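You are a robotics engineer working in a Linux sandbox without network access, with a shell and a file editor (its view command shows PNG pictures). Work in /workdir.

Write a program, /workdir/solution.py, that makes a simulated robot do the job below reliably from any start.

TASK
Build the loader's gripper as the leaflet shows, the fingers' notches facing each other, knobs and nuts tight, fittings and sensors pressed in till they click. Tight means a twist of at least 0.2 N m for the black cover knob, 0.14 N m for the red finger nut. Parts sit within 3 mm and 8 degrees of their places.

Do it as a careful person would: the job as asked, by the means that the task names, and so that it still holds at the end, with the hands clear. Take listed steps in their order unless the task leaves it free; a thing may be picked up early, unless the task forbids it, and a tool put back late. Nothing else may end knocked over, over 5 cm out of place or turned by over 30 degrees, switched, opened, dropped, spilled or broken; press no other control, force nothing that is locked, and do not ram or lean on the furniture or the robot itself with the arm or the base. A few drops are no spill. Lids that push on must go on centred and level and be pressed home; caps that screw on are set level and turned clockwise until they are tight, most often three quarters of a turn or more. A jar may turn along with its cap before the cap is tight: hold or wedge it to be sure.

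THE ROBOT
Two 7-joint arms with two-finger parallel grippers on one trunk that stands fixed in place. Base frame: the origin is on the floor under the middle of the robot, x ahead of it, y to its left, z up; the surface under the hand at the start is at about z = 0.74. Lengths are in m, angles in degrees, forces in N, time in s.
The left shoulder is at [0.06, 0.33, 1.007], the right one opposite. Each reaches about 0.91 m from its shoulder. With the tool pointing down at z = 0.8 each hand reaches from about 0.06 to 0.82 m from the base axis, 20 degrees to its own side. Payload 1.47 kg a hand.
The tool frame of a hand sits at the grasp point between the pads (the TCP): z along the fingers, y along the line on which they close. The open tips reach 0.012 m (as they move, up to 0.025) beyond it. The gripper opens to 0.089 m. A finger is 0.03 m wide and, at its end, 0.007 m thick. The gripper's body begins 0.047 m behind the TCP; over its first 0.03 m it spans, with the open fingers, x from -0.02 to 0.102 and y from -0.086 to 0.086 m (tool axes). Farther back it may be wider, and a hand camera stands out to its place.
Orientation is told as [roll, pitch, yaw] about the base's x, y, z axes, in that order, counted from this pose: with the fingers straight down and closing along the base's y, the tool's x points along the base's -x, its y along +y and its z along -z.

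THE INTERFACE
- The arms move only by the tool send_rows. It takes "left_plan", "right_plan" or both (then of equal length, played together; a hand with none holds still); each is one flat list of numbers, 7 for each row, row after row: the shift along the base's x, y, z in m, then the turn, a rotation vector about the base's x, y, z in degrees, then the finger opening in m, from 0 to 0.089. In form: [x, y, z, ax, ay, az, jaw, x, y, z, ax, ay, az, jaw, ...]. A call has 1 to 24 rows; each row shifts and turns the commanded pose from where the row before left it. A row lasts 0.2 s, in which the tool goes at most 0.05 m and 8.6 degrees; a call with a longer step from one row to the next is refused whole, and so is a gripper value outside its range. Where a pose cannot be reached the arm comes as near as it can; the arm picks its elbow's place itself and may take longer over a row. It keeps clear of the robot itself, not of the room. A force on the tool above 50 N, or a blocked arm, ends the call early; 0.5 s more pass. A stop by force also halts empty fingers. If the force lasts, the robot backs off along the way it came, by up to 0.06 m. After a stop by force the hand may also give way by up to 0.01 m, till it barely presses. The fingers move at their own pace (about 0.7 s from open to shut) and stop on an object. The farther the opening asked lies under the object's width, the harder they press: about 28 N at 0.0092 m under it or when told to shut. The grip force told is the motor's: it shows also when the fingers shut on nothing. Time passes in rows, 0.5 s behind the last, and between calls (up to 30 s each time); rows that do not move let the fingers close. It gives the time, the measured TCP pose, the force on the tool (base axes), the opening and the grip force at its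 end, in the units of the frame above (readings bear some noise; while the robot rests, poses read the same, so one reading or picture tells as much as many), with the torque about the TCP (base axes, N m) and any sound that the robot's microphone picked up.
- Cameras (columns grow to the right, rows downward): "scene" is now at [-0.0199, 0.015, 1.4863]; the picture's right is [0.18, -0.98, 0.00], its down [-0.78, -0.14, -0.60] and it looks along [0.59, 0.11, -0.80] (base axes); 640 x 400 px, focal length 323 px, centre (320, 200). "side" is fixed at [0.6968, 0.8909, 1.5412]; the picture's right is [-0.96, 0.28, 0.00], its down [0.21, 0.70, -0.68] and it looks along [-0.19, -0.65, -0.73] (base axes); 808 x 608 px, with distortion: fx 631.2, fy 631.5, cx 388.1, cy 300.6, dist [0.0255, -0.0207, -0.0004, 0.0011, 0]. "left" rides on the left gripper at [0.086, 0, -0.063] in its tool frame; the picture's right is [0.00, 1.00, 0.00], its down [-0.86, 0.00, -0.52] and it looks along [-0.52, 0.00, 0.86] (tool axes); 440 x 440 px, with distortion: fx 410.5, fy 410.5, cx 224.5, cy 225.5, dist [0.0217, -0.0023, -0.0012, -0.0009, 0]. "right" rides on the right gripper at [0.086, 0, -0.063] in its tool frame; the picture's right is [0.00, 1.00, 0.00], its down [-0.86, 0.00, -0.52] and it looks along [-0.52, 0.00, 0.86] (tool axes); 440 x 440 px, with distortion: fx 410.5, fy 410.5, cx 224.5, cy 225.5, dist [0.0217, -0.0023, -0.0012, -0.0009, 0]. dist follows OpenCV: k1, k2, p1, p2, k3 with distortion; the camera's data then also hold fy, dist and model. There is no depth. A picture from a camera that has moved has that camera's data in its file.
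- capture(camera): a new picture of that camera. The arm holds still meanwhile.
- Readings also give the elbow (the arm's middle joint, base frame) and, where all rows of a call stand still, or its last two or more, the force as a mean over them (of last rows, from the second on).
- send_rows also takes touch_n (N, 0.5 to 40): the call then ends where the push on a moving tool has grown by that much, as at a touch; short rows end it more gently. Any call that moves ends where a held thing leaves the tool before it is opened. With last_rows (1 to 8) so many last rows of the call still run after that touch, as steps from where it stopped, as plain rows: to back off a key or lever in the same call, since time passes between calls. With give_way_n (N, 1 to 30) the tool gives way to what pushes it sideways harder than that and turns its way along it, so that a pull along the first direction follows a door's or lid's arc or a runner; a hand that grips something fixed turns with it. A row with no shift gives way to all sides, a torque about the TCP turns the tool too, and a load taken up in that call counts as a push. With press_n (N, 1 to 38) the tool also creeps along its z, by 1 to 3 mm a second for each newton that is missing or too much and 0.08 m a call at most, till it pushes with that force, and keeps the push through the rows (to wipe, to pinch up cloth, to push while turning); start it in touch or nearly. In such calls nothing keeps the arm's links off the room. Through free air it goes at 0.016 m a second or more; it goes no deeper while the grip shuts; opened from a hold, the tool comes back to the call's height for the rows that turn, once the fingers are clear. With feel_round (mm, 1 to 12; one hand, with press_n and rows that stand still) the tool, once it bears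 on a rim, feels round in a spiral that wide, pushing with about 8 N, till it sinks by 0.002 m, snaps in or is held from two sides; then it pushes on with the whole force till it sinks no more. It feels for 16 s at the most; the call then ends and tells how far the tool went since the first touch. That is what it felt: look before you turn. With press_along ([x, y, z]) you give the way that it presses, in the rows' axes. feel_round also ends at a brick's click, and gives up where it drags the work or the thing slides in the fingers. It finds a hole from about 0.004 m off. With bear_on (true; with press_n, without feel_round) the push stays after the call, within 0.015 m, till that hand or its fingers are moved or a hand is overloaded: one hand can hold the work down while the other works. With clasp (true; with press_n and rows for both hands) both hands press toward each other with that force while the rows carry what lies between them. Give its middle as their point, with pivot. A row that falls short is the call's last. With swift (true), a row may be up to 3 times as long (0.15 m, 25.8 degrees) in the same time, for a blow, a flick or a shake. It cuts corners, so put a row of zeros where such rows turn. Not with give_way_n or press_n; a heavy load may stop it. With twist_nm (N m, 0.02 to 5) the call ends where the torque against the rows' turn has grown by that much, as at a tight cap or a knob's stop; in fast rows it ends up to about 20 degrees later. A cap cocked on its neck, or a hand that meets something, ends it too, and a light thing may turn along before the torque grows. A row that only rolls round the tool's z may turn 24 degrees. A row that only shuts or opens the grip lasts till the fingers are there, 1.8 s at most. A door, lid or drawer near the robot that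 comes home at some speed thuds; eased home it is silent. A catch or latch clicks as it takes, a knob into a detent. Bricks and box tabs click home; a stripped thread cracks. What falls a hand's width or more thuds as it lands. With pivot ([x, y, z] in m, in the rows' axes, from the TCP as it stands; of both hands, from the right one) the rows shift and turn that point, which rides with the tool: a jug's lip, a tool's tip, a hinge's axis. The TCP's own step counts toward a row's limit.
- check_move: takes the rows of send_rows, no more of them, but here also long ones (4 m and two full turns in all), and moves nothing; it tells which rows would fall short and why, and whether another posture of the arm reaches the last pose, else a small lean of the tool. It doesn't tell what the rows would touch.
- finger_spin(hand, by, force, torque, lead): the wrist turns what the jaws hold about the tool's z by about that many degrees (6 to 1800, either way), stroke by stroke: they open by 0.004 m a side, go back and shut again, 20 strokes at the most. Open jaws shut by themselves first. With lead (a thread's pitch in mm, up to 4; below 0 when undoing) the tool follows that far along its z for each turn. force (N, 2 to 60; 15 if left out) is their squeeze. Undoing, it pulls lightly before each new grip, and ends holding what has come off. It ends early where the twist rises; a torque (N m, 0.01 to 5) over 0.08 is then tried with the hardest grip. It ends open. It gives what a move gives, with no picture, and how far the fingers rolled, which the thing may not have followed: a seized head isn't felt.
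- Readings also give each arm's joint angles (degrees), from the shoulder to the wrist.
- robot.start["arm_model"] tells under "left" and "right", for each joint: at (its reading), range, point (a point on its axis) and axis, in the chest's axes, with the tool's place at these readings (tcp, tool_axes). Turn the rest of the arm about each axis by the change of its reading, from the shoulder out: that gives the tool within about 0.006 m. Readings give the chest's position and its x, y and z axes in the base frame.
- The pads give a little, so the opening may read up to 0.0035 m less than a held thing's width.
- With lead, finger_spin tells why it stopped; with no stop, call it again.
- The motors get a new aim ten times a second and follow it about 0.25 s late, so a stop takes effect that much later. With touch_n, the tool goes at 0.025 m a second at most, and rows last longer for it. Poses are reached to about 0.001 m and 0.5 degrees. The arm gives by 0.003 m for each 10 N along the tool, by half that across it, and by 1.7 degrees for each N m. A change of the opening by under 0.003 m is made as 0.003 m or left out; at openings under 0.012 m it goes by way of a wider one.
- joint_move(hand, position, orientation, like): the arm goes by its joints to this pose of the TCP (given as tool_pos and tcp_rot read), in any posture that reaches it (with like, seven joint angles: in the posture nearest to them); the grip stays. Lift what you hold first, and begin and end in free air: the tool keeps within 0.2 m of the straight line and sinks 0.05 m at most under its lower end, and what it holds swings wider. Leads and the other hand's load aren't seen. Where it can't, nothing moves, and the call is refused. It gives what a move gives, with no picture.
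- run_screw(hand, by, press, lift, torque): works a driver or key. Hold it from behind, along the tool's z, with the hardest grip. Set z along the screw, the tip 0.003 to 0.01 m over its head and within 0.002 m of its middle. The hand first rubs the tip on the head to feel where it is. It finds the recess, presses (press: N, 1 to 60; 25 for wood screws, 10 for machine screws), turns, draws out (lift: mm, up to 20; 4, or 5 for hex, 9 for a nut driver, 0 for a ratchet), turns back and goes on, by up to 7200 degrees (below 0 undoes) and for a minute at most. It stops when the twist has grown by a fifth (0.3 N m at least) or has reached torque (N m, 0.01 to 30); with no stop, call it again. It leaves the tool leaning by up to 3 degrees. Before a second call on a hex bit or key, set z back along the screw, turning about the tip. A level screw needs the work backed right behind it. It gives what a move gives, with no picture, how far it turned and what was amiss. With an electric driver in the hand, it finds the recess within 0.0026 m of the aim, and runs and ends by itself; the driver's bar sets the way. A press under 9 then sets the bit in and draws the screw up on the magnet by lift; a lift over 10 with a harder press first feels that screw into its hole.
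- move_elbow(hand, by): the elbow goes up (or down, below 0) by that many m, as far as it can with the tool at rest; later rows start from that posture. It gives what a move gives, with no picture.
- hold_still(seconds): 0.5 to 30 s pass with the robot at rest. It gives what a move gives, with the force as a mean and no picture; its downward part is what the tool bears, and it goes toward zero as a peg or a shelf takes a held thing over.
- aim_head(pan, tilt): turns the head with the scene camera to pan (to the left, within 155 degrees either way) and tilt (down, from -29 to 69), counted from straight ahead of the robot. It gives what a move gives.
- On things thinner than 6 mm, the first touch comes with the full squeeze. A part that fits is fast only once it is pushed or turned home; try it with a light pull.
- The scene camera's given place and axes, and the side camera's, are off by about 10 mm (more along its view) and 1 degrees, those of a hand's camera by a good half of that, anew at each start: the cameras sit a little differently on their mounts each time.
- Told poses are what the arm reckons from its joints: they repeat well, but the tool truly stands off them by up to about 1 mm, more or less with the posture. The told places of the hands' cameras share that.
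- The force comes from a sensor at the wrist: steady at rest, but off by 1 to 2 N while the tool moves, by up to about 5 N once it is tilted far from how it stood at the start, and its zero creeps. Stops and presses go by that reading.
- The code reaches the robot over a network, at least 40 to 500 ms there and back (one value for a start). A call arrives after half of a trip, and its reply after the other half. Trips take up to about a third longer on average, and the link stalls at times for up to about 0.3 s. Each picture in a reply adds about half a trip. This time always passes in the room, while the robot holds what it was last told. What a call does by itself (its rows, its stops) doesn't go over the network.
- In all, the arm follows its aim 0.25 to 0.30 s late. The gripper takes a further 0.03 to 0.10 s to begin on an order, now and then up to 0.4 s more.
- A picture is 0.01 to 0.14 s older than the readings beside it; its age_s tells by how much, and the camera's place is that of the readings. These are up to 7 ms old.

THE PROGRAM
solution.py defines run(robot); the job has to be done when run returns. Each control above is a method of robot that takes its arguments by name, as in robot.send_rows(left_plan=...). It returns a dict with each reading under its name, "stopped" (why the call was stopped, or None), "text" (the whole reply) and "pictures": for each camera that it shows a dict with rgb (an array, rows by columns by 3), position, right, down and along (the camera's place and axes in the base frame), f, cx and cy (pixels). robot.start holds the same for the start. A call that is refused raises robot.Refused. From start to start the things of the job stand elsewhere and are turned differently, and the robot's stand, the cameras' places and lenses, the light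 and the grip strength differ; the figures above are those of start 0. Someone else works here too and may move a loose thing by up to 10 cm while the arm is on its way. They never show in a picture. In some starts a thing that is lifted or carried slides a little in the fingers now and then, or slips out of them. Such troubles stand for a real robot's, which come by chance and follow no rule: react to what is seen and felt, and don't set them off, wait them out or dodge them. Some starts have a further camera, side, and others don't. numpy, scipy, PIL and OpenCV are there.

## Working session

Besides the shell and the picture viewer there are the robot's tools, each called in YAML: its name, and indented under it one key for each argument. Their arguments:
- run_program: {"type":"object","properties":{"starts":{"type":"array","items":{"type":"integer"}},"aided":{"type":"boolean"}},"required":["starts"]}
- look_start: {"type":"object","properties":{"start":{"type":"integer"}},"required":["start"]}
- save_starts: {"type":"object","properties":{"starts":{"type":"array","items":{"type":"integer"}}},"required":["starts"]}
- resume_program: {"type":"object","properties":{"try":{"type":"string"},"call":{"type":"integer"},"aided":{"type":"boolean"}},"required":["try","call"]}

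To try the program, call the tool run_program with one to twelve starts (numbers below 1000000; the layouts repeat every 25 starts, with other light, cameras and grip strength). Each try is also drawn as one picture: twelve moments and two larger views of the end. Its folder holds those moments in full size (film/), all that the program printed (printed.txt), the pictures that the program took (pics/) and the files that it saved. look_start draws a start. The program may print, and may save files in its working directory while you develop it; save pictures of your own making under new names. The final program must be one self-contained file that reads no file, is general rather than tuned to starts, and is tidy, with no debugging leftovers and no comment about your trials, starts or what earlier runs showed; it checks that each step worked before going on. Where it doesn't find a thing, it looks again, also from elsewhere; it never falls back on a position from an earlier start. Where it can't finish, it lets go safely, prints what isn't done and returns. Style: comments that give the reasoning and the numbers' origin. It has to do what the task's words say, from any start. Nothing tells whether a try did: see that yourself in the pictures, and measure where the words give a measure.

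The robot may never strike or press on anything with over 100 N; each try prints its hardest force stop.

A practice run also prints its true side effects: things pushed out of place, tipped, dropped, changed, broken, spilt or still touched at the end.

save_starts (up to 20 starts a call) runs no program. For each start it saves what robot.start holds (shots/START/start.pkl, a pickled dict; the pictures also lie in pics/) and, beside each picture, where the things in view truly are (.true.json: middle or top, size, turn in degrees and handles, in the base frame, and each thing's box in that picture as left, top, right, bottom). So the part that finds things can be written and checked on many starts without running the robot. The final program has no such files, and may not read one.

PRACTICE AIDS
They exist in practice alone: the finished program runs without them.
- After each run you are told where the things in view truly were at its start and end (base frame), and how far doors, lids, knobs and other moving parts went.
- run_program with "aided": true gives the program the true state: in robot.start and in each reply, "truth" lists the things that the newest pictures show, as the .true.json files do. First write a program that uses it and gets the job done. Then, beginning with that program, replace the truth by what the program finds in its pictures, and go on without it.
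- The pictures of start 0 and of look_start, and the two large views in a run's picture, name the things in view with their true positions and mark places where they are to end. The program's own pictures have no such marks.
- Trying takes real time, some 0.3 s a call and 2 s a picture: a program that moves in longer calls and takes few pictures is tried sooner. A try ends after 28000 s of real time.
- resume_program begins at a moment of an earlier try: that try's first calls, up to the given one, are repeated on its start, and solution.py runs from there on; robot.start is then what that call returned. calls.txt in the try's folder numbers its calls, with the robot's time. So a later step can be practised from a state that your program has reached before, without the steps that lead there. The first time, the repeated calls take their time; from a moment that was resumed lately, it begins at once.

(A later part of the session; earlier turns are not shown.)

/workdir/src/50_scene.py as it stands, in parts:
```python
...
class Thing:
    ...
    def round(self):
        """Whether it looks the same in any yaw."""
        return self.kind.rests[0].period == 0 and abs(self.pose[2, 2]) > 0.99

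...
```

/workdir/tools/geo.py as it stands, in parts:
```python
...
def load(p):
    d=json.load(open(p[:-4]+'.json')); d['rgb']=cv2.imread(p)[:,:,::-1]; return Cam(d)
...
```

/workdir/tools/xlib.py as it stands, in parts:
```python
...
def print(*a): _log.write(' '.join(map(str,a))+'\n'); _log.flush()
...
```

```bash
cd /workdir && sed -n 360,700p src/80_job.py
```

```text
        arm.load = Load(kind, local, arm.width, plan.goal if thing.tumbled else T)
        if plan.final:
            self.see_load(arm, arm.look())

    def reach_down(self, arm, tool):
        if arm.move(arm.corrected(tool), 2 * MM, touch_n=5):
            if arm.tool[2, 3] > tool[2, 3] + 2 * MM:
                self.scene.misses.append(tool)
                raise Trouble("a finger met something on its way down")
            arm.rise(0.7 * MM)

    def let_go(self, arm):
        """Gives the Thing that was the arm's load."""
        load, arm.load = arm.load, None
        arm.set_jaw(arm.width + RELEASE + 1.5 * MM)
        return Thing(load.kind, arm.tool @ load.local)

    def set_down(self, arm, goal):
        """Puts the load on the mat, by touch; without a goal, on whatever lies straight below."""
        if goal is None:
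            arm.move(raised(arm.aim, self.scene.level - arm.aim[2, 3]), 4 * MM, touch_n=3)
        elif apart(arm.aim, tool := goal @ inverse(arm.load.local))[0] > 0.005:
            self.travel(arm, raised(tool, 0.018))
            arm.move(raised(tool, -8 * MM), 1.5 * MM, touch_n=3)
        thing = self.let_go(arm)
        self.scene.things.append(thing)
        arm.rise(0.04)
        return thing

    def shove(self, thing, plan):
        arm, tool, shift = plan.arm, thing.pose @ plan.grasp.taking, (plan.goal - thing.pose)[:3, 3]
        self.make_way(arm)
        self.travel(arm, raised(tool, 0.025), 0.0)
        self.reach_down(arm, tool)
        if arm.move(shifted(arm.aim, shift), 5 * MM, touch_n=12):  # far more than any part takes to slide
            self.scene.misses.append(tool)
        thing.pose = shifted(thing.pose, (arm.tool - tool)[:3, 3] * (1, 1, 0))
        arm.move(shifted(arm.aim, -4 * MM * unit(shift)))
        arm.rise(0.04)

    def relocate(self, thing, plan):
        """Brings a thing to a stop on its way; gives its record there."""
        log("  relocate", plan.arm.hand, "shove" * bool(plan.shoves), plan.cost, tilt_of(thing.pose @ plan.grasp.taking), tilt_of(plan.goal @ plan.grasp.local), thing.middle, apply(plan.goal, thing.kind.middle), thing.kind.tipped_by(plan.goal[2, :3]))  #DEV
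        if plan.shoves:
            self.shove(thing, plan)
            return thing
        self.pick(thing, plan)
        return self.set_down(plan.arm, plan.goal)

    def lower_in(self, arm, step, tool):
        """Lowers the part from just over its mouth; True if it gets as deep as it should."""
        arm.move(raised(tool, step.mouth + 3.5 * MM), 5 * MM)
        if self.see_load(arm, arm.look()):
            return False
        end = arm.corrected(tool)
        enough = step.mouth - 0.8 * MM if step.twist else step.drop + 2.5 * MM
        # A light touch finds the seat. Mouths have lead-ins 2 mm wide, down which a firmer push guides the part.
        for push in (4, 10, 12):
            rows, height = [], arm.aim[2, 3] - tool[2, 3]
            while height > -2 * MM:
                # A stop takes 0.25 s to act, so the rows are short wherever a touch is likely.
                height -= 3 * MM if step.drop + 5.5 * MM < height < step.mouth - 6 * MM else 0.8 * MM
                rows.append(raised(end, height))
            arm.play(rows, touch_n=push)
            log("    left", push, (arm.tool - tool)[:3, 3] @ tool[:3, :3] * 1000 * (1, 1, 0), (arm.tool - tool)[2, 3] * 1000, arm.force)  #DEV
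            if arm.tool[2, 3] - tool[2, 3] < enough:
                return True
            end[:2, 3] = arm.tool[:2, 3]  # the next push goes on from where this one has guided the part
        return False

    def insert(self, arm, step):
        """Brings the part that the arm holds into its place; gives the tool's pose with the part fully home."""
        hover = step.top + (0.022 if step.parent else 0.014)
        self.travel(arm, raised(step.seat(self.scene) @ inverse(arm.load.local), hover))
        for each in self.arms:
            each.clicked = False
        # Later tries go a lead-in's width to each side.
        for aside in ((0, 0), (0, 0), (-2, 0), (2, 0), (0, 2), (0, -2)):
            view = arm.look()
            self.see_load(arm, view)
            error = self.see_place(arm, view, step)
            tool = error @ step.seat(self.scene) @ inverse(arm.load.local)
            tool = shifted(tool, turn((0, 0, yaw_of(tool))) @ (*aside, 0) * MM)
            arm.move(raised(tool, step.top + 8 * MM), 8 * MM)
            if self.lower_in(arm, step, tool):
                return tool
            arm.rise(tool[2, 3] + hover - arm.aim[2, 3])
        raise Trouble(f"the {step.name} does not go in")

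    def screw(self, arm, step, seated):
        """Runs a knob or nut down its stud, stroke by stroke, and tightens it. The fingers end open round it."""
        load, arm.load = arm.load, None
        grip, lead = step.kind.grip, THREAD_LEAD[step.kind]
        # Across the pads the part is centred, whatever the camera says.
        axis = apply(arm.tool, load.local[:3, 3] * (abs(load.local[0, 3]) > 1.5 * MM, 0, 1))
        axis[2] = (seated @ load.local)[2, 3] + grip.middle[2] - grip.depth + tip_reach(grip.width)
        height = arm.tool[2, 3] - seated[2, 3]

        def clockwise(start, angles):
            return [flat_pose(*axis, -angle) @ pose(-axis) @ start for angle in angles]

        def room():
            return 168 - arm.kinematics.sense * arm.joints[6]

        def regrip():
            """Back by whole lobes of the knob, and toward where the stud pulled the hand."""
            axis[:2] += np.clip(0.1 * arm.force[:2], -1, 1) * MM
            arm.set_jaw(load.width + CLEAR)
            arm.aim = raised(arm.aim, (arm.tool - arm.aim)[2, 3])  # rolling rows follow the thread by themselves
            upright = pose(axis + max(height, 0) * UP, tool_axes(yaw_of(arm.tool) + 180))
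            arm.move(upright)
            arm.play(clockwise(upright, -22.5 * np.arange(1, 2 * int((335 - room()) / 45) + 1)))
            arm.set_jaw(load.width - LIGHT)
            if arm.width < load.width - 3 * MM:
                raise Trouble(f"the {step.name} is no longer between the fingers")

        for stroke in range(16):  # about 7 strokes of 315 degrees bring it down
            before = arm.joints[6]
            pace = 15 if stroke else 8  # the first grip may be askew, and only a pure roll may go fast
            if room() < 30 or not arm.play(clockwise(arm.aim, np.arange(pace, room(), pace)), twist_nm=0.08):
                height -= lead * abs(arm.joints[6] - before) / 360
                regrip()
                continue
            height -= lead * abs(arm.joints[6] - before) / 360
            if room() < 70:
                regrip()
            # The sensor's zero is off by a few hundredths, so the aim is half as much again as is asked for.
            arm.set_jaw(load.width - FIRM)
            twists = []
            while len(twists) < 12 and max(twists, default=0) < 1.5 * step.twist:
                arm.play(clockwise(arm.aim, (2, 4)))
                twists.append(arm.moment[2])
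            arm.set_jaw(load.width + CLEAR)
            log("    twists", np.array(twists), arm.moment[2], "height", height * 1000, stroke)  #DEV
            if max(twists) - arm.moment[2] > 1.15 * step.twist:
                return
            regrip()
        raise Trouble(f"the {step.name} does not get tight")

    def centre_slide(self, arm, step):
        """With the fingers round its nut, pushes a rack back to the middle of its slot."""
        place = step.parent.place(self.scene)
        for _ in range(3):
            self.see_place(arm, arm.look(), step)
            off = (step.parent.thing.pose - place)[:3, 3] @ place[:3, 0]
            if abs(off) < 0.9 * MM:
                return
            log("    centring", off * 1000)  #DEV
            arm.set_jaw(step.kind.grip.width - LIGHT)
            arm.move(shifted(arm.aim, -off * place[:3, 0]), 1 * MM)
            arm.set_jaw(step.kind.grip.width + CLEAR)

    def press(self, step):
        """Presses on the part's top with the shut fingers till it clicks: plugs need up to 30 N. Gives the arm."""
        top = apply(step.place(self.scene), (0, 0, step.kind.shape.bounds()[1, 2]))
        options = [pose(top - axes[:, 2] * tip_reach(0), axes) for axes in
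                   [tool_axes(yaw_of(self.scene.body.pose) + yaw) for yaw in range(0, 360, 15)]]
        crowding = self.scene.heights(without=step.thing).crowding(options, 0.0, 0.0)
        costs = np.array([crowding + arm.kinematics.strain(options, HEADROOM) + 5 * np.linalg.norm(arm.tool[:3, 3] - top)
                          for arm in self.arms])
        which, option = np.unravel_index(costs.argmin(), costs.shape)
        arm, tool = self.arms[which], options[option]
        self.make_way(arm)
        self.travel(arm, raised(tool, 0.014), 0.0)
        arm.move(arm.corrected(tool), 1 * MM, touch_n=3)
        for _ in range(10):
            if self.clicked or arm.force[2] > 34 or arm.tool[2, 3] < tool[2, 3] - 4 * MM:
                break
            arm.move(raised(arm.aim, -3 * MM), 1 * MM)  # about 7 N more
        log("    pressed", self.clicked, (arm.tool[2, 3] - tool[2, 3]) * 1000, arm.force)  #DEV
        arm.move(raised(tool, 0.03), 0.01)
        if not self.clicked:
            raise Trouble(f"the {step.name} did not click")
        return arm

    def examine(self, arm, view, step):
        """How the view shows the step's part: the support and its pose."""
        error = self.see_place(arm, view, step)
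        seat, shape = error @ step.seat(self.scene), step.kind.shape
        others = self.scene.solids([step.thing], error)
        # It sits on its guide, so a miss is mostly one of height or lean. Only a rack is free to slide.
        slack = (2, 2, 0.5, 1, 1, 2) if step.kind is RACK else (0.6, 0.6, 2, 2, 2, 5)
        starts = [(0, 0, z, 0, 0, 0) for z in np.arange(0, step.mouth / MM + 2, 4)]
        starts += [(0, 0, 0, 0, 0, yaw) for yaw in (-20, 20) if step.kind in (KNOB, FITTING)]
        support, T = best_fit(view, shape, seat, pose(apply(seat, step.kind.middle)), slack, 2.5 * MM, starts, others)
        off = inverse(seat) @ T  #DEV
        log("    sits", step.name, support, off[:3, 3] * 1000, turn_vector(off[:3, :3]))  #DEV
        log_fit(view, step.kind, T)  #DEV
        return support, inverse(error) @ T

    def confirm(self, arm, step, higher=0.0):
        """Checks that the part sits in its place, or up to so much higher; gives its pose.

        The first look is from where `arm` stands; a doubt is settled from other sides.
        """
        thing, views = step.thing, []
        for _ in range(3):
            if arm and not views:
                views.append(arm.look())
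            else:
                arm, view = self.view_of([arm] if arm else self.arms, thing.middle, 0.18, (5, 15, 25), unlike=views)
                views.append(view)
            support, T = self.examine(arm, views[-1], step)
            if support > 0.55 and step.accepts(self.scene, T, higher):
                if thing.kind is RACK:
                    thing.pose = flat_pose(*T[:2, 3], thing.pose[2, 3], yaw_of(T))
                return T
        thing.pose, thing.fixed, step.thing, self.scene.lost = T, False, None, thing
        raise Trouble(f"the {step.name} does not sit in its place")

    # ---- the steps

    def fetch(self, step):
        """Takes a part for the step, by way of other spots if need be; gives the arm that holds it."""
        for _ in range(5):
            thing, plan = self.locate(step)
            if plan.final:
                log("  plan", plan.arm.hand, plan.cost, tilt_of(thing.pose @ plan.grasp.taking), plan.goal[:3, 3], plan.grasp.opening)  #DEV
                self.pick(thing, plan)
                step.alike = inverse(step.place(self.scene)) @ plan.goal
                return plan.arm
            thing = self.relocate(thing, plan)
            thing.pose = step.kind.settled(thing.pose, self.scene.level)
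        raise Trouble(f"the {step.kind.name} could not be brought within reach")

    def rescue(self, step):
        """Finds the lost part and, unless it has fallen into its place, lays it in its usual rest on the mat."""
        scene, kind = self.scene, step.kind
        for _ in range(8):
            near_by = scene.lost in scene.things
            if not self.hunt():
                if not near_by:
                    scene.lost = None  # a survey of the whole mat will follow
                    return
            elif near_by:
                thing = scene.lost
                if step.accepts(scene, thing.pose, step.mouth if step.twist else step.drop * step.clicks):
                    scene.forget(thing)
                    return self.put_in_place(step)
                settled = kind.settled(thing.pose, scene.level)
                if kind.tipped_by(thing.pose[2, :3]) < 7 and thing.middle[2] < apply(settled, kind.middle)[2] + 2.5 * MM:
                    scene.forget(thing)
                    return scene.things.append(Thing(kind, settled))
                plan = plan_righting(scene, self.arms, thing)
                if not plan.arm:
                    raise Trouble(f"no way was found to free the {kind.name}")
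                scene.lost = self.relocate(thing, plan)
        raise Trouble(f"the {kind.name} could not be laid the right way up")

    def put_in_place(self, step):
        step.thing = Thing(step.kind, step.seat(self.scene), fixed=True)
        self.scene.things.append(step.thing)

    def take_on_stud(self, step):
        """Grips a knob or nut anew whose screwing was broken off; gives the arm and its pose when home."""
        T, kind = self.confirm(None, step, step.mouth), step.kind
        thing, heights = step.thing, self.scene.heights(without=step.thing)
        thing.pose = T = flat_pose(*T[:3, 3], yaw_of(T))
        plan = best_move(self.arms, kind, T, grasps_of(self.scene, kind, T, heights), [T], heights, step.lean)
        if not plan.arm:
            raise Trouble(f"there is no room to grip the {step.name}")
        self.pick(thing, plan)
        return plan.arm, raised(plan.arm.tool, step.seat(self.scene)[2, 3] - T[2, 3])

    def mount(self, step):
        """Does a step, or what is left of it."""
        arm = None
        if self.scene.lost:
            self.rescue(step)
        if not step.thing or step.twist:
            if step.thing:
                arm, seated = self.take_on_stud(step)
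            else:
                arm = self.fetch(step)
                seated = self.insert(arm, step)
            self.put_in_place(step)
            if step.twist:
                self.screw(arm, step, seated)
                if step.parent:
                    self.centre_slide(arm, step)
            else:
                self.let_go(arm)
            arm.rise(0.045)
        if step.clicks:
            self.confirm(arm, step, step.drop + 2 * MM)
            arm = self.press(step)
        self.confirm(arm, step)
        step.done = True

    def recover(self):
        """Brings both hands, empty, into free air."""
        for arm in self.arms:
            load = arm.load
            if load and arm.gripping:
                refuge, load.refuge = load.refuge, None  # should the way there fail, it is set down where it is
                self.scene.lost = self.set_down(arm, refuge)
            elif load:
                log("SLIP", load.kind.name, arm.tool[:3, 3], load.refuge[:3, 3] if load.refuge is not None else None)  #DEV
                self.scene.lost, arm.load = Thing(load.kind, arm.tool @ load.local), None
            elif arm.gripping:
                arm.set_jaw(arm.width + CLEAR)
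            if self.scene and arm.tool[2, 3] < self.scene.level + 0.15:
                arm.rise(0.04)
            arm.move_by_joints(arm.tool, arm.joints)  # this sets the commanded pose anew

    def persist(self, action, *arguments):
        """Tries an action up to eight times; True once it has worked."""
        for attempt in range(8):
            try:
                if attempt:
                    self.recover()
                action(*arguments)
                return True
            except Exception as trouble:  # also a refused call, or a fit that an odd picture upsets
                print(f"Trouble: {trouble}")
                log("TROUBLE", trouble, "" if isinstance(trouble, Trouble) else __import__("traceback").format_exc())  #DEV
        return False

    def withdraw(self):
        self.recover()
        for arm in self.arms:
            self.park(arm)

    def build(self):
        """Works through the leaflet until a step fails, then lets go and draws the hands back."""
        if dev_restore(self) or self.persist(self.survey):  #DEV
        if self.persist(self.survey):  #FINAL
            for step in self.steps:
                if step.thing: step.done = True; continue  #DEV
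                if dev_save(self, step): break  #DEV
                if not self.persist(self.mount, step):
                    break
        self.persist(self.withdraw)
        left = [step.name for step in self.steps if not step.done]
        print(f"Not done: {', '.join(left)}." if left else "The gripper is built.")


def run(robot):
    Job(robot).build()
```

```bash
cd /workdir && cat tools/hunt_test.py tools/hunt_run.sh tools/plan_test.py tools/p.py exp/drop.py; cat tools/resc.sh tools/brief.sh tools/rows.sh; python3 - <<'E'
import pickle,numpy as np
np.set_printoptions(precision=3,suppress=True)
for f in ('/tmp/h0.pkl','/tmp/h1.pkl'):
    for r in pickle.load(open(f,'rb')):
        print(r['d'],r['n'],r['kind'],r['reach'],round(r['merit'],2),np.round(r['middle'],4),np.round(r['sup'],2),round(float(r['tipped'])),round(r['t'],1))
E
```

```text
exec(open('/workdir/tools/plan_test.py').read())
import re
def log(*a): pass
def cases(d):
    vs=None; steps=[(int(m.group(1)),int(m.group(2))) for m in re.finditer(r'^STEP (\d+) .* at #(\d+)',open(d+'/log.txt').read(),re.M)]
    if not os.path.exists(d+'/hunts.pkl'): return
    vs={v.number:v for v in run_views(d)}
    for H in hunts(d):
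        n=H['views'][0][0]; i=max(s for s,c in steps if c<=n)
        sc,st=load_state(f'{d}/state{i}.z')
        sc.things=[sc.body]+[Thing(KINDS[k],T,fixed=f) for k,T,f in H['things'][1:]]
        views=[]
        for n,P in H['views']: vs[n].pose=P; views.append(vs[n])
        yield sc,views,Thing(KINDS[H['kind']],H['last']),H['reach']
def crop(v,t,size=150,k=None):
    p=v.project(t.middle); r=t.kind.radius*v.focal[0]/np.linalg.norm(t.middle-v.eye)*1.35; k=size/(2*r)
    M=np.array([[k,0,size/2-k*p[0]],[0,k,size/2-k*p[1]]]); im=cv2.warpAffine(v.rgb[:,:,::-1].copy(),M,(size,size),flags=cv2.INTER_CUBIC)
    for u in visible_edges(v,t.shape,t.pose)[2]: cv2.circle(im,tuple(np.round((M@(*u,1))*8).astype(int)),4,(255,0,255),-1,cv2.LINE_AA,3)
    return im
if __name__=='__main__' and len(sys.argv)>1:
    out=[]
    for d in sys.argv[2:]:
        for sc,views,last,reach in cases(d):
            t0=time.time(); f=Hunt(sc,last.kind,views).find(last,reach)
            sup=np.array([support_of(v,f.shape,f.pose,sc.solids())[0] for v in views])
            out.append(dict(d=d,n=views[0].number,kind=last.kind.name,reach=reach,merit=f.merit,pose=f.pose,middle=f.middle,sup=sup,tipped=f.kind.tipped_by(f.pose[2,:3]),t=time.time()-t0,im=np.hstack([crop(v,f) for v in views])))
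    pickle.dump(out,open(sys.argv[1],'wb'))
export OMP_NUM_THREADS=1 OPENBLAS_NUM_THREADS=1
python3 tools/hunt_test.py /tmp/h0.pkl $1 > /tmp/o0 2>&1 &
python3 tools/hunt_test.py /tmp/h1.pkl $2 > /tmp/o1 2>&1; wait; cat /tmp/o0 /tmp/o1
exec(open('/workdir/tools/dev.py').read())
class FakeArm:
    def __init__(s,hand,kin):
        s.hand=hand; s.kinematics=Kinematics.__new__(Kinematics); vars(s.kinematics).update(kin)
def setup(f):
    sc,st=load_state(f); arms=[FakeArm(h,a['kin']) for h,a in zip(HANDS,st['arms'])]
    steps=leaflet_steps()
    for t in sc.things[1:]:
        if t.step>=0: steps[t.step].thing=t
    return sc,arms,steps
def describe(plan,thing):
    if not plan.arm: return 'NONE'
    tool=thing.pose@plan.grasp.taking
    return f"{plan.arm.hand} final={plan.final} shove={plan.shoves} cost={plan.cost:.1f} tilt={tilt_of(tool):.0f} yaw={yaw_of(tool):.0f} open={plan.grasp.opening*1000:.0f} tool={(tool[:3,3]*1000).round()} goal={(apply(plan.goal,thing.kind.middle)*1000).round()} tipped={thing.kind.tipped_by(plan.goal[2,:3]):.0f} endtilt={tilt_of(plan.goal@plan.grasp.local):.0f}"
def hunts(d):
    out=[]; f=open(d+'/hunts.pkl','rb')
    while True:
        try: out.append(pickle.load(f))
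        except EOFError: return out
def hmap(h,c,r=0.15,k=2,level=0.74):
    i,j=cells_of(np.array(c)); n=int(r/CELL)
    im=np.clip((h[max(i-n,0):i+n,max(j-n,0):j+n]-level)*2500,0,255).astype(np.uint8)[::-1,::-1]
    return cv2.resize(cv2.applyColorMap(im,cv2.COLORMAP_JET),None,fx=k,fy=k,interpolation=cv2.INTER_NEAREST)
import re
def sub(f, old, new, count=1):
    s=open('/workdir/src/'+f).read()
    assert s.count(old)>=1, (f, old[:80])
    assert count==0 or s.count(old)==count, (f, s.count(old), old[:80])
    open('/workdir/src/'+f,'w').write(s.replace(old,new))
def between(f, start, end, new):
    s=open('/workdir/src/'+f).read()
    assert s.count(start)==1, (f, s.count(start), start)
    i=s.index(start); j=s.index(end,i+len(start)) if end else len(s)
    open('/workdir/src/'+f,'w').write(s[:i]+new+s[j:])

# ---- dev only: drops parts on purpose, to practise the rescue
_DROP = dict(rng=None, done=set(), p=0.45)
_follow, _mount = Arm.follow_postures, Job.mount
def _mount2(self, step):
    _DROP['step'] = step.name
    if _DROP['rng'] is None: _DROP['rng'] = np.random.default_rng(int(self.robot.start['pictures']['scene']['rgb'].sum()))
    return _mount(self, step)
def _follow2(self, path, postures):
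    rng = _DROP['rng']
    if self.load and _DROP['step'] not in _DROP['done']:
        _DROP['done'].add(_DROP['step'])
        if rng.random() < _DROP['p']:
            k = int(rng.integers(1, len(path)))
            _follow(self, path[:k + 1], postures[:k + 1])
            load, self.load, jaw = self.load, None, self.jaw
            log("INJECT", load.kind.name, k, len(path), apply(self.tool @ load.local, load.kind.middle) * 1000)
            self.set_jaw(self.width + 0.005)
            self.load = load
            self.set_jaw(jaw)
            return _follow(self, path[k:], postures[k:])
    return _follow(self, path, postures)
Arm.follow_postures, Job.mount = _follow2, _mount2
#!/bin/bash
# resc.sh rundir from-step to-step: the lines about rescues
awk -v a=$2 -v b=$3 '/^STEP/{on=($2>=a&&$2<=b)} on' $1/log.txt | grep -E '^(STEP|INJECT|TROUBLE|  HUNT|  relocate|  plan|    pregrasp|strays|Traceback|joint_move)' | sed -E 's/([0-9]\.[0-9]{2})[0-9]+/\1/g; s/ +/ /g; s/\[ /[/g; s/ \]/]/g; s/[0-9.]+e-0[0-9]/0/g' | cut -c1-${4:-170}
#!/bin/bash
# brief.sh rundir [from-step-pattern]
awk -v p="${2:-STEP}" '$0~"^STEP" && $0~p {on=1} on' $1/log.txt | grep -v -e '^      seen' -e ' pic ' -e '^    #' | sed -E 's/([0-9]\.[0-9]{2})[0-9]+/\1/g; s/ +/ /g'
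#!/bin/bash
# rows.sh rundir from to
awk -v a=$2 -v b=$3 '/^    #/{n=substr($1,2)+0; if(n>=a&&n<=b&&$2!="pic")print}' $1/log.txt | sed -E "s/ +/ /g; s/stopped in row ([0-9]+) \((left|right) hand\):/STOP \1/; s/the force on the tool changed by as much.*/touch/; s/ \[[-0-9 ]+ ([-0-9]+)\]( |$)/ j7=\1 /; s/\[ /[/g" | cut -c1-${4:-190}
runs/020_start50 74 pinion 0.14 0.66 [0.627 0.122 0.787] [0.74 0.65 0.67] 98 5.2
runs/020_start50 84 pinion 0.025 0.7 [0.627 0.122 0.786] [0.72 0.64 0.81] 99 5.2
runs/020_start50 127 pinion 0.025 0.74 [0.441 0.009 0.754] [0.85 0.74 0.7 ] 0 5.5
runs/020_start50 222 rack 0.14 0.65 [0.699 0.337 0.767] [0.71 0.64 0.63] 0 8.0
runs/020_start50 241 rack 0.025 0.75 [0.699 0.337 0.768] [0.85 0.82 0.63] 0 7.8
runs/020_start50 302 cover 0.14 0.85 [0.668 0.333 0.752] [0.76 0.92 0.92] 18 8.4
runs/020_start50 313 cover 0.025 0.87 [0.668 0.333 0.752] [0.8  0.93 0.92] 18 7.4
runs/020_start50 330 cover 0.025 0.5 [0.638 0.325 0.752] [0.48 0.52 0.52] 17 7.8
runs/020_start50 357 cover 0.025 0.82 [ 0.37  -0.241  0.743] [0.86 0.85 0.78] 0 7.6
runs/020_start50 498 knob 0.14 0.62 [0.498 0.155 0.748] [0.51 0.73 0.69] 1 7.1
runs/020_start50 506 knob 0.025 0.6 [0.498 0.155 0.749] [0.5  0.69 0.67] 1 6.8
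runs/020_start50 795 nut 0.14 0.77 [ 0.38  -0.053  0.748] [0.91 0.78 0.79] 1 6.6
runs/020_start50 806 nut 0.025 0.73 [ 0.38  -0.053  0.749] [0.82 0.73 0.76] 0 6.1
runs/020_start50 846 nut 0.025 0.63 [0.451 0.001 0.753] [0.69 0.65 0.64] 90 5.9
runs/020_start50 872 nut 0.025 0.76 [0.449 0.002 0.749] [0.87 0.8  0.74] 2 5.9
runs/020_start50 984 nut 0.14 0.76 [ 0.577 -0.112  0.749] [0.87 0.76 0.79] 5 6.1
runs/020_start50 1003 nut 0.025 0.76 [ 0.577 -0.112  0.749] [0.81 0.81 0.79] 1 6.4
runs/020_start50 1028 nut 0.025 0.65 [ 0.45  -0.001  0.753] [0.71 0.67 0.68] 90 5.5
runs/020_start50 1051 nut 0.025 0.64 [ 0.448 -0.001  0.753] [0.72 0.63 0.67] 90 5.9
runs/020_start50 1073 nut 0.025 0.63 [ 0.448 -0.004  0.751] [0.75 0.62 0.62] 89 6.0
runs/020_start50 1095 nut 0.025 0.66 [ 0.445 -0.015  0.752] [0.7  0.65 0.76] 88 5.8
runs/020_start50 1143 nut 0.025 0.78 [ 0.446 -0.004  0.748] [0.87 0.8  0.81] 2 5.8
runs/020_start50 1264 fitting 0.14 0.78 [0.537 0.227 0.756] [0.87 0.84 0.73] 89 7.9
runs/020_start50 1281 fitting 0.025 0.72 [0.537 0.227 0.756] [0.93 0.72 0.7 ] 89 7.8
runs/020_start50 1326 fitting 0.025 0.76 [0.444 0.002 0.748] [0.82 0.78 0.78] 1 6.4
runs/020_start50 1704 fitting 0.14 0.68 [ 0.385 -0.038  0.749] [0.72 0.71 0.68] 1 6.6
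runs/020_start50 1714 fitting 0.025 0.56 [ 0.385 -0.038  0.749] [0.44 0.68 0.63] 1 6.8
runs/020_start50 1800 fitting 0.14 0.74 [0.511 0.134 0.756] [0.87 0.71 0.76] 89 7.3
runs/020_start50 1809 fitting 0.025 0.72 [0.511 0.134 0.756] [0.92 0.74 0.68] 89 7.4
runs/020_start50 1845 fitting 0.025 0.72 [0.452 0.003 0.749] [0.81 0.71 0.72] 1 6.1
runs/020_start73 175 knob 0.14 0.77 [0.503 0.304 0.748] [0.67 0.86 0.87] 1 5.7
runs/020_start73 186 knob 0.025 0.75 [0.502 0.304 0.748] [0.74 0.77 0.82] 0 6.1
runs/020_start73 440 riser 0.14 0.85 [ 0.726 -0.256  0.746] [0.93 0.86 0.84] 1 6.2
runs/020_start73 448 riser 0.025 0.77 [ 0.726 -0.256  0.746] [0.76 0.86 0.76] 1 6.0
runs/020_start73 528 notched finger 0.14 0.78 [0.633 0.182 0.815] [0.84 0.8  0.77] 58 8.0
runs/020_start73 539 notched finger 0.025 0.78 [0.633 0.182 0.815] [0.86 0.82 0.71] 58 7.6
runs/020_start73 554 notched finger 0.025 0.45 [0.733 0.065 0.756] [0.42 0.52 0.44] 23 6.0
runs/020_start73 574 notched finger 0.025 0.43 [0.774 0.08  0.826] [0.55 0.25 0.52] 84 6.3
runs/020_start73 589 notched finger 0.025 0.37 [0.782 0.083 0.854] [0.48 0.24 0.4 ] 84 6.1
runs/020_start73 603 notched finger 0.025 0.45 [0.792 0.029 0.854] [0.79 0.3  0.29] 80 8.6
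runs/020_start73 641 notched finger 0.025 0.83 [0.735 0.064 0.747] [0.93 0.83 0.78] 6 10.4
runs/020_start73 677 notched finger 0.025 0.8 [ 0.452 -0.068  0.747] [0.87 0.85 0.75] 0 7.9
runs/020_start73 772 nut 0.14 0.8 [0.459 0.241 0.748] [0.85 0.77 0.88] 178 7.1
runs/020_start73 781 nut 0.025 0.7 [0.459 0.241 0.748] [0.83 0.71 0.64] 178 7.3
runs/020_start73 816 nut 0.025 0.71 [0.433 0.015 0.75 ] [0.71 0.79 0.75] 2 6.8
runs/020_start73 997 fitting 0.14 0.77 [ 0.475 -0.041  0.748] [0.83 0.77 0.78] 0 7.3
runs/020_start73 1015 fitting 0.025 0.63 [ 0.474 -0.042  0.749] [0.81 0.82 0.35] 1 7.8
runs/020_start51 83 pinion 0.14 0.79 [ 0.763 -0.05   0.754] [0.84 0.8  0.8 ] 0 6.2
runs/020_start51 92 pinion 0.025 0.77 [ 0.763 -0.05   0.753] [0.81 0.78 0.8 ] 1 5.6
runs/020_start51 210 rack 0.14 0.6 [ 0.524 -0.036  0.786] [0.7  0.52 0.61] 24 7.9
runs/020_start51 218 rack 0.025 0.67 [ 0.524 -0.036  0.787] [0.8  0.56 0.68] 24 7.7
runs/020_start51 246 rack 0.025 0.8 [0.38  0.    0.768] [0.83 0.81 0.81] 0 7.7
runs/020_start51 331 cover 0.14 0.82 [0.684 0.112 0.759] [0.8  0.83 0.87] 14 8.0
runs/020_start51 346 cover 0.025 0.8 [0.685 0.112 0.758] [0.8  0.84 0.8 ] 13 7.7
runs/020_start51 389 cover 0.14 0.8 [0.678 0.113 0.757] [0.83 0.83 0.79] 13 8.0
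runs/020_start51 405 cover 0.025 0.77 [0.678 0.113 0.757] [0.81 0.83 0.73] 13 7.9
runs/020_start51 441 cover 0.025 0.85 [0.531 0.229 0.744] [0.93 0.89 0.8 ] 0 7.4
runs/020_start51 508 knob 0.14 0.63 [0.673 0.06  0.749] [0.58 0.72 0.69] 8 6.3
runs/020_start51 518 knob 0.025 0.62 [0.674 0.06  0.749] [0.62 0.68 0.66] 8 6.4
runs/020_start51 564 knob 0.025 0.59 [0.441 0.009 0.749] [0.52 0.65 0.65] 2 6.4
runs/020_start51 892 notched finger 0.14 0.69 [ 0.617 -0.134  0.817] [0.75 0.7  0.67] 3 7.7
runs/020_start51 909 notched finger 0.025 0.8 [ 0.617 -0.134  0.817] [0.81 0.83 0.83] 1 7.9
runs/020_start51 950 notched finger 0.025 0.72 [0.451 0.001 0.748] [0.86 0.66 0.74] 0 7.3
runs/020_start51 977 notched finger 0.14 0.71 [ 0.474 -0.002  0.747] [0.89 0.66 0.66] 2 7.8
runs/020_start51 994 notched finger 0.025 0.81 [ 0.473 -0.002  0.747] [0.89 0.81 0.8 ] 0 7.7
runs/020_start51 1065 nut 0.14 0.83 [0.62  0.003 0.836] [0.92 0.83 0.9 ] 1 6.8
runs/020_start51 1074 nut 0.025 0.73 [0.62  0.003 0.836] [0.79 0.81 0.72] 1 6.6
runs/020_start51 1110 nut 0.025 0.59 [0.451 0.001 0.752] [0.7  0.64 0.51] 87 5.8
runs/020_start51 1144 nut 0.025 0.77 [ 0.449 -0.003  0.749] [0.83 0.8  0.81] 1 6.3
runs/020_start51 1263 nut 0.14 0.84 [ 0.555 -0.098  0.778] [0.91 0.87 0.89] 1 6.8
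runs/020_start51 1271 nut 0.025 0.8 [ 0.555 -0.098  0.778] [0.87 0.84 0.83] 1 7.0
runs/020_start51 1313 nut 0.025 0.56 [ 0.455 -0.003  0.753] [0.61 0.55 0.58] 90 6.2
runs/020_start51 1339 nut 0.025 0.71 [ 0.448 -0.003  0.75 ] [0.83 0.66 0.77] 1 6.7
runs/020_start51 1455 fitting 0.14 0.66 [ 0.538 -0.18   0.749] [0.72 0.67 0.67] 1 6.8
runs/020_start51 1472 fitting 0.025 0.77 [ 0.537 -0.18   0.748] [0.83 0.77 0.79] 0 7.3
runs/020_start51 1549 fitting 0.14 0.77 [ 0.537 -0.178  0.748] [0.83 0.79 0.78] 0 6.9
runs/020_start51 1557 fitting 0.025 0.76 [ 0.537 -0.177  0.748] [0.82 0.76 0.77] 0 7.1
runs/020_start51 1617 fitting 0.14 0.79 [ 0.538 -0.172  0.748] [0.85 0.8  0.81] 1 6.6
runs/020_start51 1626 fitting 0.025 0.77 [ 0.538 -0.172  0.748] [0.82 0.8  0.79] 1 7.7
runs/020_start51 1668 fitting 0.14 0.78 [ 0.538 -0.164  0.748] [0.84 0.79 0.79] 2 7.1
runs/020_start51 1677 fitting 0.025 0.76 [ 0.537 -0.164  0.748] [0.82 0.81 0.76] 0 6.5
runs/020_start51 1865 sensor 0.14 0.67 [ 0.506 -0.044  0.749] [0.76 0.66 0.67] 2 8.0
runs/020_start51 1875 sensor 0.025 0.65 [ 0.506 -0.043  0.748] [0.66 0.66 0.7 ] 4 7.4
runs/020_start51 1975 sensor 0.14 0.57 [ 0.443 -0.268  0.75 ] [0.59 0.66 0.54] 2 6.1
runs/020_start51 1992 sensor 0.025 0.63 [ 0.443 -0.268  0.749] [0.69 0.66 0.63] 3 11.2
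```

```bash
cd /workdir && python3 - <<'E'
import pickle,numpy as np,cv2
rs=pickle.load(open('/tmp/h0.pkl','rb'))+pickle.load(open('/tmp/h1.pkl','rb'))
sel=[r for r in rs if (r['d'][-2:],r['n']) in [('50',330),('50',506),('50',806),('50',1003),('50',1051),('50',1714),('73',554),('73',641),('51',218),('51',346),('51',1313),('51',1472),('51',1975),('51',564)]]
ims=[]
for r in sel:
    im=r['im'].copy(); cv2.putText(im,f"{r['d'][-2:]} {r['n']} {r['merit']:.2f} {r['tipped']:.0f}",(3,14),0,0.45,(0,255,255),1); ims.append(im)
cv2.imwrite('v/h.png',np.vstack([np.hstack(ims[i:i+2]) for i in range(0,len(ims),2)]))
E
```

```text
(no output)
```

View /workdir/v/h.png

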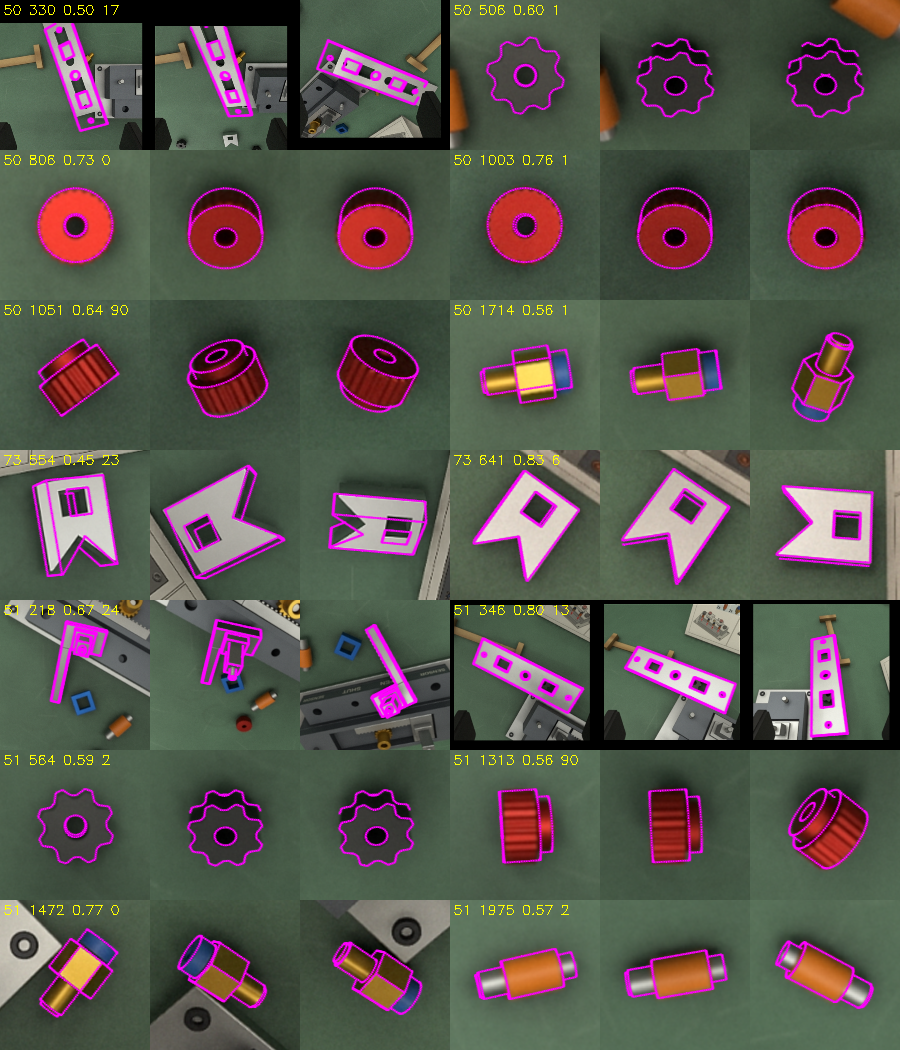

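```bash
cd /workdir && bash tools/resc.sh runs/020_start50 12 12 | head -40; bash tools/resc.sh runs/020_start51 3 3;  bash tools/resc.sh runs/020_start51 12 13
```

```text
STEP 12 left fitting at #1225 call 1224 real 2031
 plan left 11.66 60 [0.57 0.17 0.75] 0.02
 pregrasp fitting 0.72 [-0.32 0.42 0.] -0.06
INJECT fitting 16 35 [494.06 242.04 814.39]
TROUBLE the fitting slipped out of the fingers 
 HUNT fitting 0.14 merit 1.27 [536.40 227.06 755.91] from [493.84 242.06 814.19] tipped 87.85 [1264, 1268, 1271] [0.84 0.82 0.70]
 HUNT fitting 0.02 merit 1.32 [537.02 226.95 755.70] from [536.40 227.06 755.91] tipped 88.09 [1281, 1284, 1290] [0.84 0.71 0.68]
 relocate right 4.56 10.1 60 [0.53 0.22 0.75] [0.45 0. 0.75] 21.27
 pregrasp fitting 0.65 [0.07 -0.06 0.] -0.12
 HUNT fitting 0.02 merit 1.45 [444.01 2.37 747.95] from [450.09 -0.06 751.39] tipped 2.40 [1326, 1329, 1331] [0.80 0.76 0.77]
 relocate left 14.93 20 20 [0.75 0.08 0.74] [0.49 -0.07 0.74] 0
 pregrasp fitting 0.75 [-0.22 -0.24 0.] -0.09
 relocate left 7.96 0 0 [0.44 0.00 0.74] [0.45 0.01 0.74] 0
 pregrasp fitting 0.71 [-0.05 0.12 0.] -0.40
 relocate left 7.96 0 0 [0.44 0.00 0.74] [0.45 0.01 0.74] 0
 pregrasp fitting 0.71 [0.54 0.09 0.] -0.06
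 relocate left 7.96 0 0 [0.44 0.00 0.74] [0.45 0.01 0.74] 0
 pregrasp fitting 0.71 [0.19 0.27 0.] -0.77
 relocate left 7.96 0 0 [0.44 0.00 0.74] [0.45 0.01 0.74] 0
 pregrasp fitting 0.72 [0.51 0.20 0.] -0.69
TROUBLE the fitting could not be brought within reach 
 relocate left 7.96 0 0 [0.44 0.00 0.74] [0.45 0.01 0.74] 0
 pregrasp fitting 0.73 [0.30 0.30 0.] -0.66
 relocate left 7.96 0 0 [0.44 0.00 0.74] [0.45 0.01 0.74] 0
 pregrasp fitting 0.72 [0.49 0.31 0.] -0.12
 relocate left 7.96 0 0 [0.44 0.00 0.74] [0.45 0.01 0.74] 0
 pregrasp fitting 0.72 [-0.05 -0.27 0.] -0.66
 relocate left 7.96 0 0 [0.44 0.00 0.74] [0.45 0.01 0.74] 0
 pregrasp fitting 0.71 [0.15 -0.19 0.] 0.03
 relocate left 7.96 0 0 [0.44 0.00 0.74] [0.45 0.01 0.74] 0
 pregrasp fitting 0.73 [0.36 -0.03 0.] -0.23
TROUBLE the fitting could not be brought within reach 
 relocate left 7.96 0 0 [0.44 0.00 0.74] [0.45 0.01 0.74] 0
 pregrasp fitting 0.71 [0.23 0.01 0.] -0.03
 relocate left 7.96 0 0 [0.44 0.00 0.74] [0.45 0.01 0.74] 0
 pregrasp fitting 0.72 [0.35 0.13 0.] -0.35
 relocate left 7.96 0 0 [0.44 0.00 0.74] [0.45 0.01 0.74] 0
 pregrasp fitting 0.73 [0.48 0.10 0.] -0.30
 relocate left 7.96 0 0 [0.44 0.00 0.74] [0.45 0.01 0.74] 0
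 pregrasp fitting 0.72 [0.53 0.42 0.] -0.34
STEP 3 cover at #291 call 290 real 491
 plan left 0.21 0 [0.61 -0.04 0.78] 0.07
 pregrasp cover 0.93 [0.19 0.07 0.] 0.01
INJECT cover 11 28 [689.56 112.15 803.08]
TROUBLE the cover slipped out of the fingers 
 HUNT cover 0.14 merit 2.49 [684.50 112.46 758.97] from [689.46 112.35 802.88] tipped 12.36 [331, 335, 341] [0.80 0.80 0.83]
 HUNT cover 0.02 merit 2.50 [684.72 112.40 758.70] from [684.50 112.46 758.97] tipped 13.03 [346, 350, 356] [0.79 0.80 0.77]
 relocate left 1.69 12.29 0 [0.68 0.11 0.75] [0.53 0.23 0.75] 4.36
 pregrasp cover 0.81 [-0.40 -0.19 0.] -0.19
TROUBLE the cover slipped out of the fingers 
 HUNT cover 0.14 merit 2.45 [678.29 113.80 756.85] from [684.21 112.48 805.30] tipped 11.02 [389, 393, 399] [0.81 0.76 0.75]
 HUNT cover 0.02 merit 2.40 [678.29 113.75 756.82] from [678.29 113.80 756.85] tipped 15.18 [405, 408, 414] [0.76 0.77 0.66]
 relocate left 1.91 14.59 0 [0.67 0.11 0.75] [0.53 0.23 0.75] 4.24
 pregrasp cover 0.79 [-0.84 0.09 0.] -0.13
 HUNT cover 0.02 merit 2.30 [530.60 228.67 744.16] from [529.93 230.26 750.47] tipped 0.18 [441, 443, 445] [0.92 0.88 0.79]
 plan left 0.10 0 [0.61 -0.04 0.78] 0.07
 pregrasp cover 0.91 [-0.30 0.38 0.] -0.03
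STEP 12 left fitting at #1417 call 1416 real 2134
 plan left 8.38 60 [0.56 -0.02 0.75] 0.02
 pregrasp fitting 0.75 [-0.68 -0.06 0.] -0.27
INJECT fitting 4 29 [537.22 -235.86 779.38]
TROUBLE the fitting slipped out of the fingers 
 HUNT fitting 0.14 merit 1.22 [536.93 -179.79 748.80] from [537.46 -235.64 779.00] tipped 3.68 [1455, 1459, 1462] [0.68 0.62 0.65]
 HUNT fitting 0.02 merit 1.39 [536.98 -180.01 747.76] from [536.93 -179.79 748.80] tipped 2.15 [1472, 1476, 1478] [0.79 0.69 0.75]
 relocate right 14.35 20 20 [0.53 -0.17 0.74] [0.45 0. 0.74] 0
 pregrasp fitting 0.61 [-0.49 -0.04 0.] 1.13
TROUBLE the fingers missed the fitting 
 relocate right 15.98 30 30 [0.53 -0.17 0.74] [0.45 0. 0.74] 0
 pregrasp fitting 0.57 [-0.18 0.44 0.] 0.78
TROUBLE the fingers missed the fitting 
 relocate right 15.15 20 20 [0.53 -0.17 0.74] [0.45 0. 0.74] 0
 pregrasp fitting 0.63 [-0.13 -0.08 0.] -0.36
TROUBLE the fitting slipped out of the fingers 
 HUNT fitting 0.14 merit 1.21 [537.64 -177.69 747.48] from [538.03 -179.33 784.47] tipped 1.84 [1549, 1552, 1554] [0.80 0.77 0.76]
 HUNT fitting 0.02 merit 1.42 [537.28 -177.70 747.95] from [537.64 -177.69 747.48] tipped 2.00 [1557, 1561, 1563] [0.82 0.71 0.76]
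 relocate right 13.65 20 20 [0.53 -0.17 0.74] [0.45 0. 0.74] 0
 pregrasp fitting 0.63 [-0.02 0.26 0.] -0.11
TROUBLE the fingers missed the fitting 
 relocate right 15.18 20 20 [0.53 -0.17 0.74] [0.45 0. 0.74] 0
 pregrasp fitting 0.56 [0.34 -0.12 0.] 0.28
TROUBLE the fitting slipped out of the fingers 
 HUNT fitting 0.14 merit 1.15 [538.19 -172.21 747.04] from [537.68 -175.83 776.07] tipped 3.33 [1617, 1620, 1622] [0.81 0.75 0.75]
 HUNT fitting 0.02 merit 1.35 [537.53 -172.12 747.68] from [538.19 -172.21 747.04] tipped 3.15 [1626, 1630, 1632] [0.74 0.65 0.73]
 relocate right 15.13 20 20 [0.53 -0.17 0.74] [0.45 0. 0.74] 0
 pregrasp fitting 0.62 [0.08 0.04 0.] -0.29
TROUBLE the fitting slipped out of the fingers 
 HUNT fitting 0.14 merit 1.14 [537.00 -164.13 748.10] from [540.76 -173.45 785.47] tipped 6.17 [1668, 1671, 1673] [0.79 0.71 0.72]
 HUNT fitting 0.02 merit 1.37 [536.97 -163.75 747.99] from [537.00 -164.13 748.10] tipped 1.39 [1677, 1681, 1683] [0.74 0.71 0.72]
 relocate right 7.93 0 0 [0.63 -0.30 0.74] [0.45 0. 0.74] 0
 pregrasp fitting 0.62 [0.05 0.05 0.] 0.16
 plan right 7.71 60 [0.56 -0.02 0.75] 0.03
 pregrasp fitting 0.67 [-0.67 0.00 0.] 0.09
STEP 13 right fitting at #1756 call 1755 real 2573
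 relocate left shove 4.15 20 20 [0.53 -0.16 0.74] [0.45 -0.21 0.74] 0
 plan right 10.49 60 [0.56 -0.07 0.75] 0.03
 pregrasp fitting 0.67 [-0.50 -0.21 0.] -0.36
```

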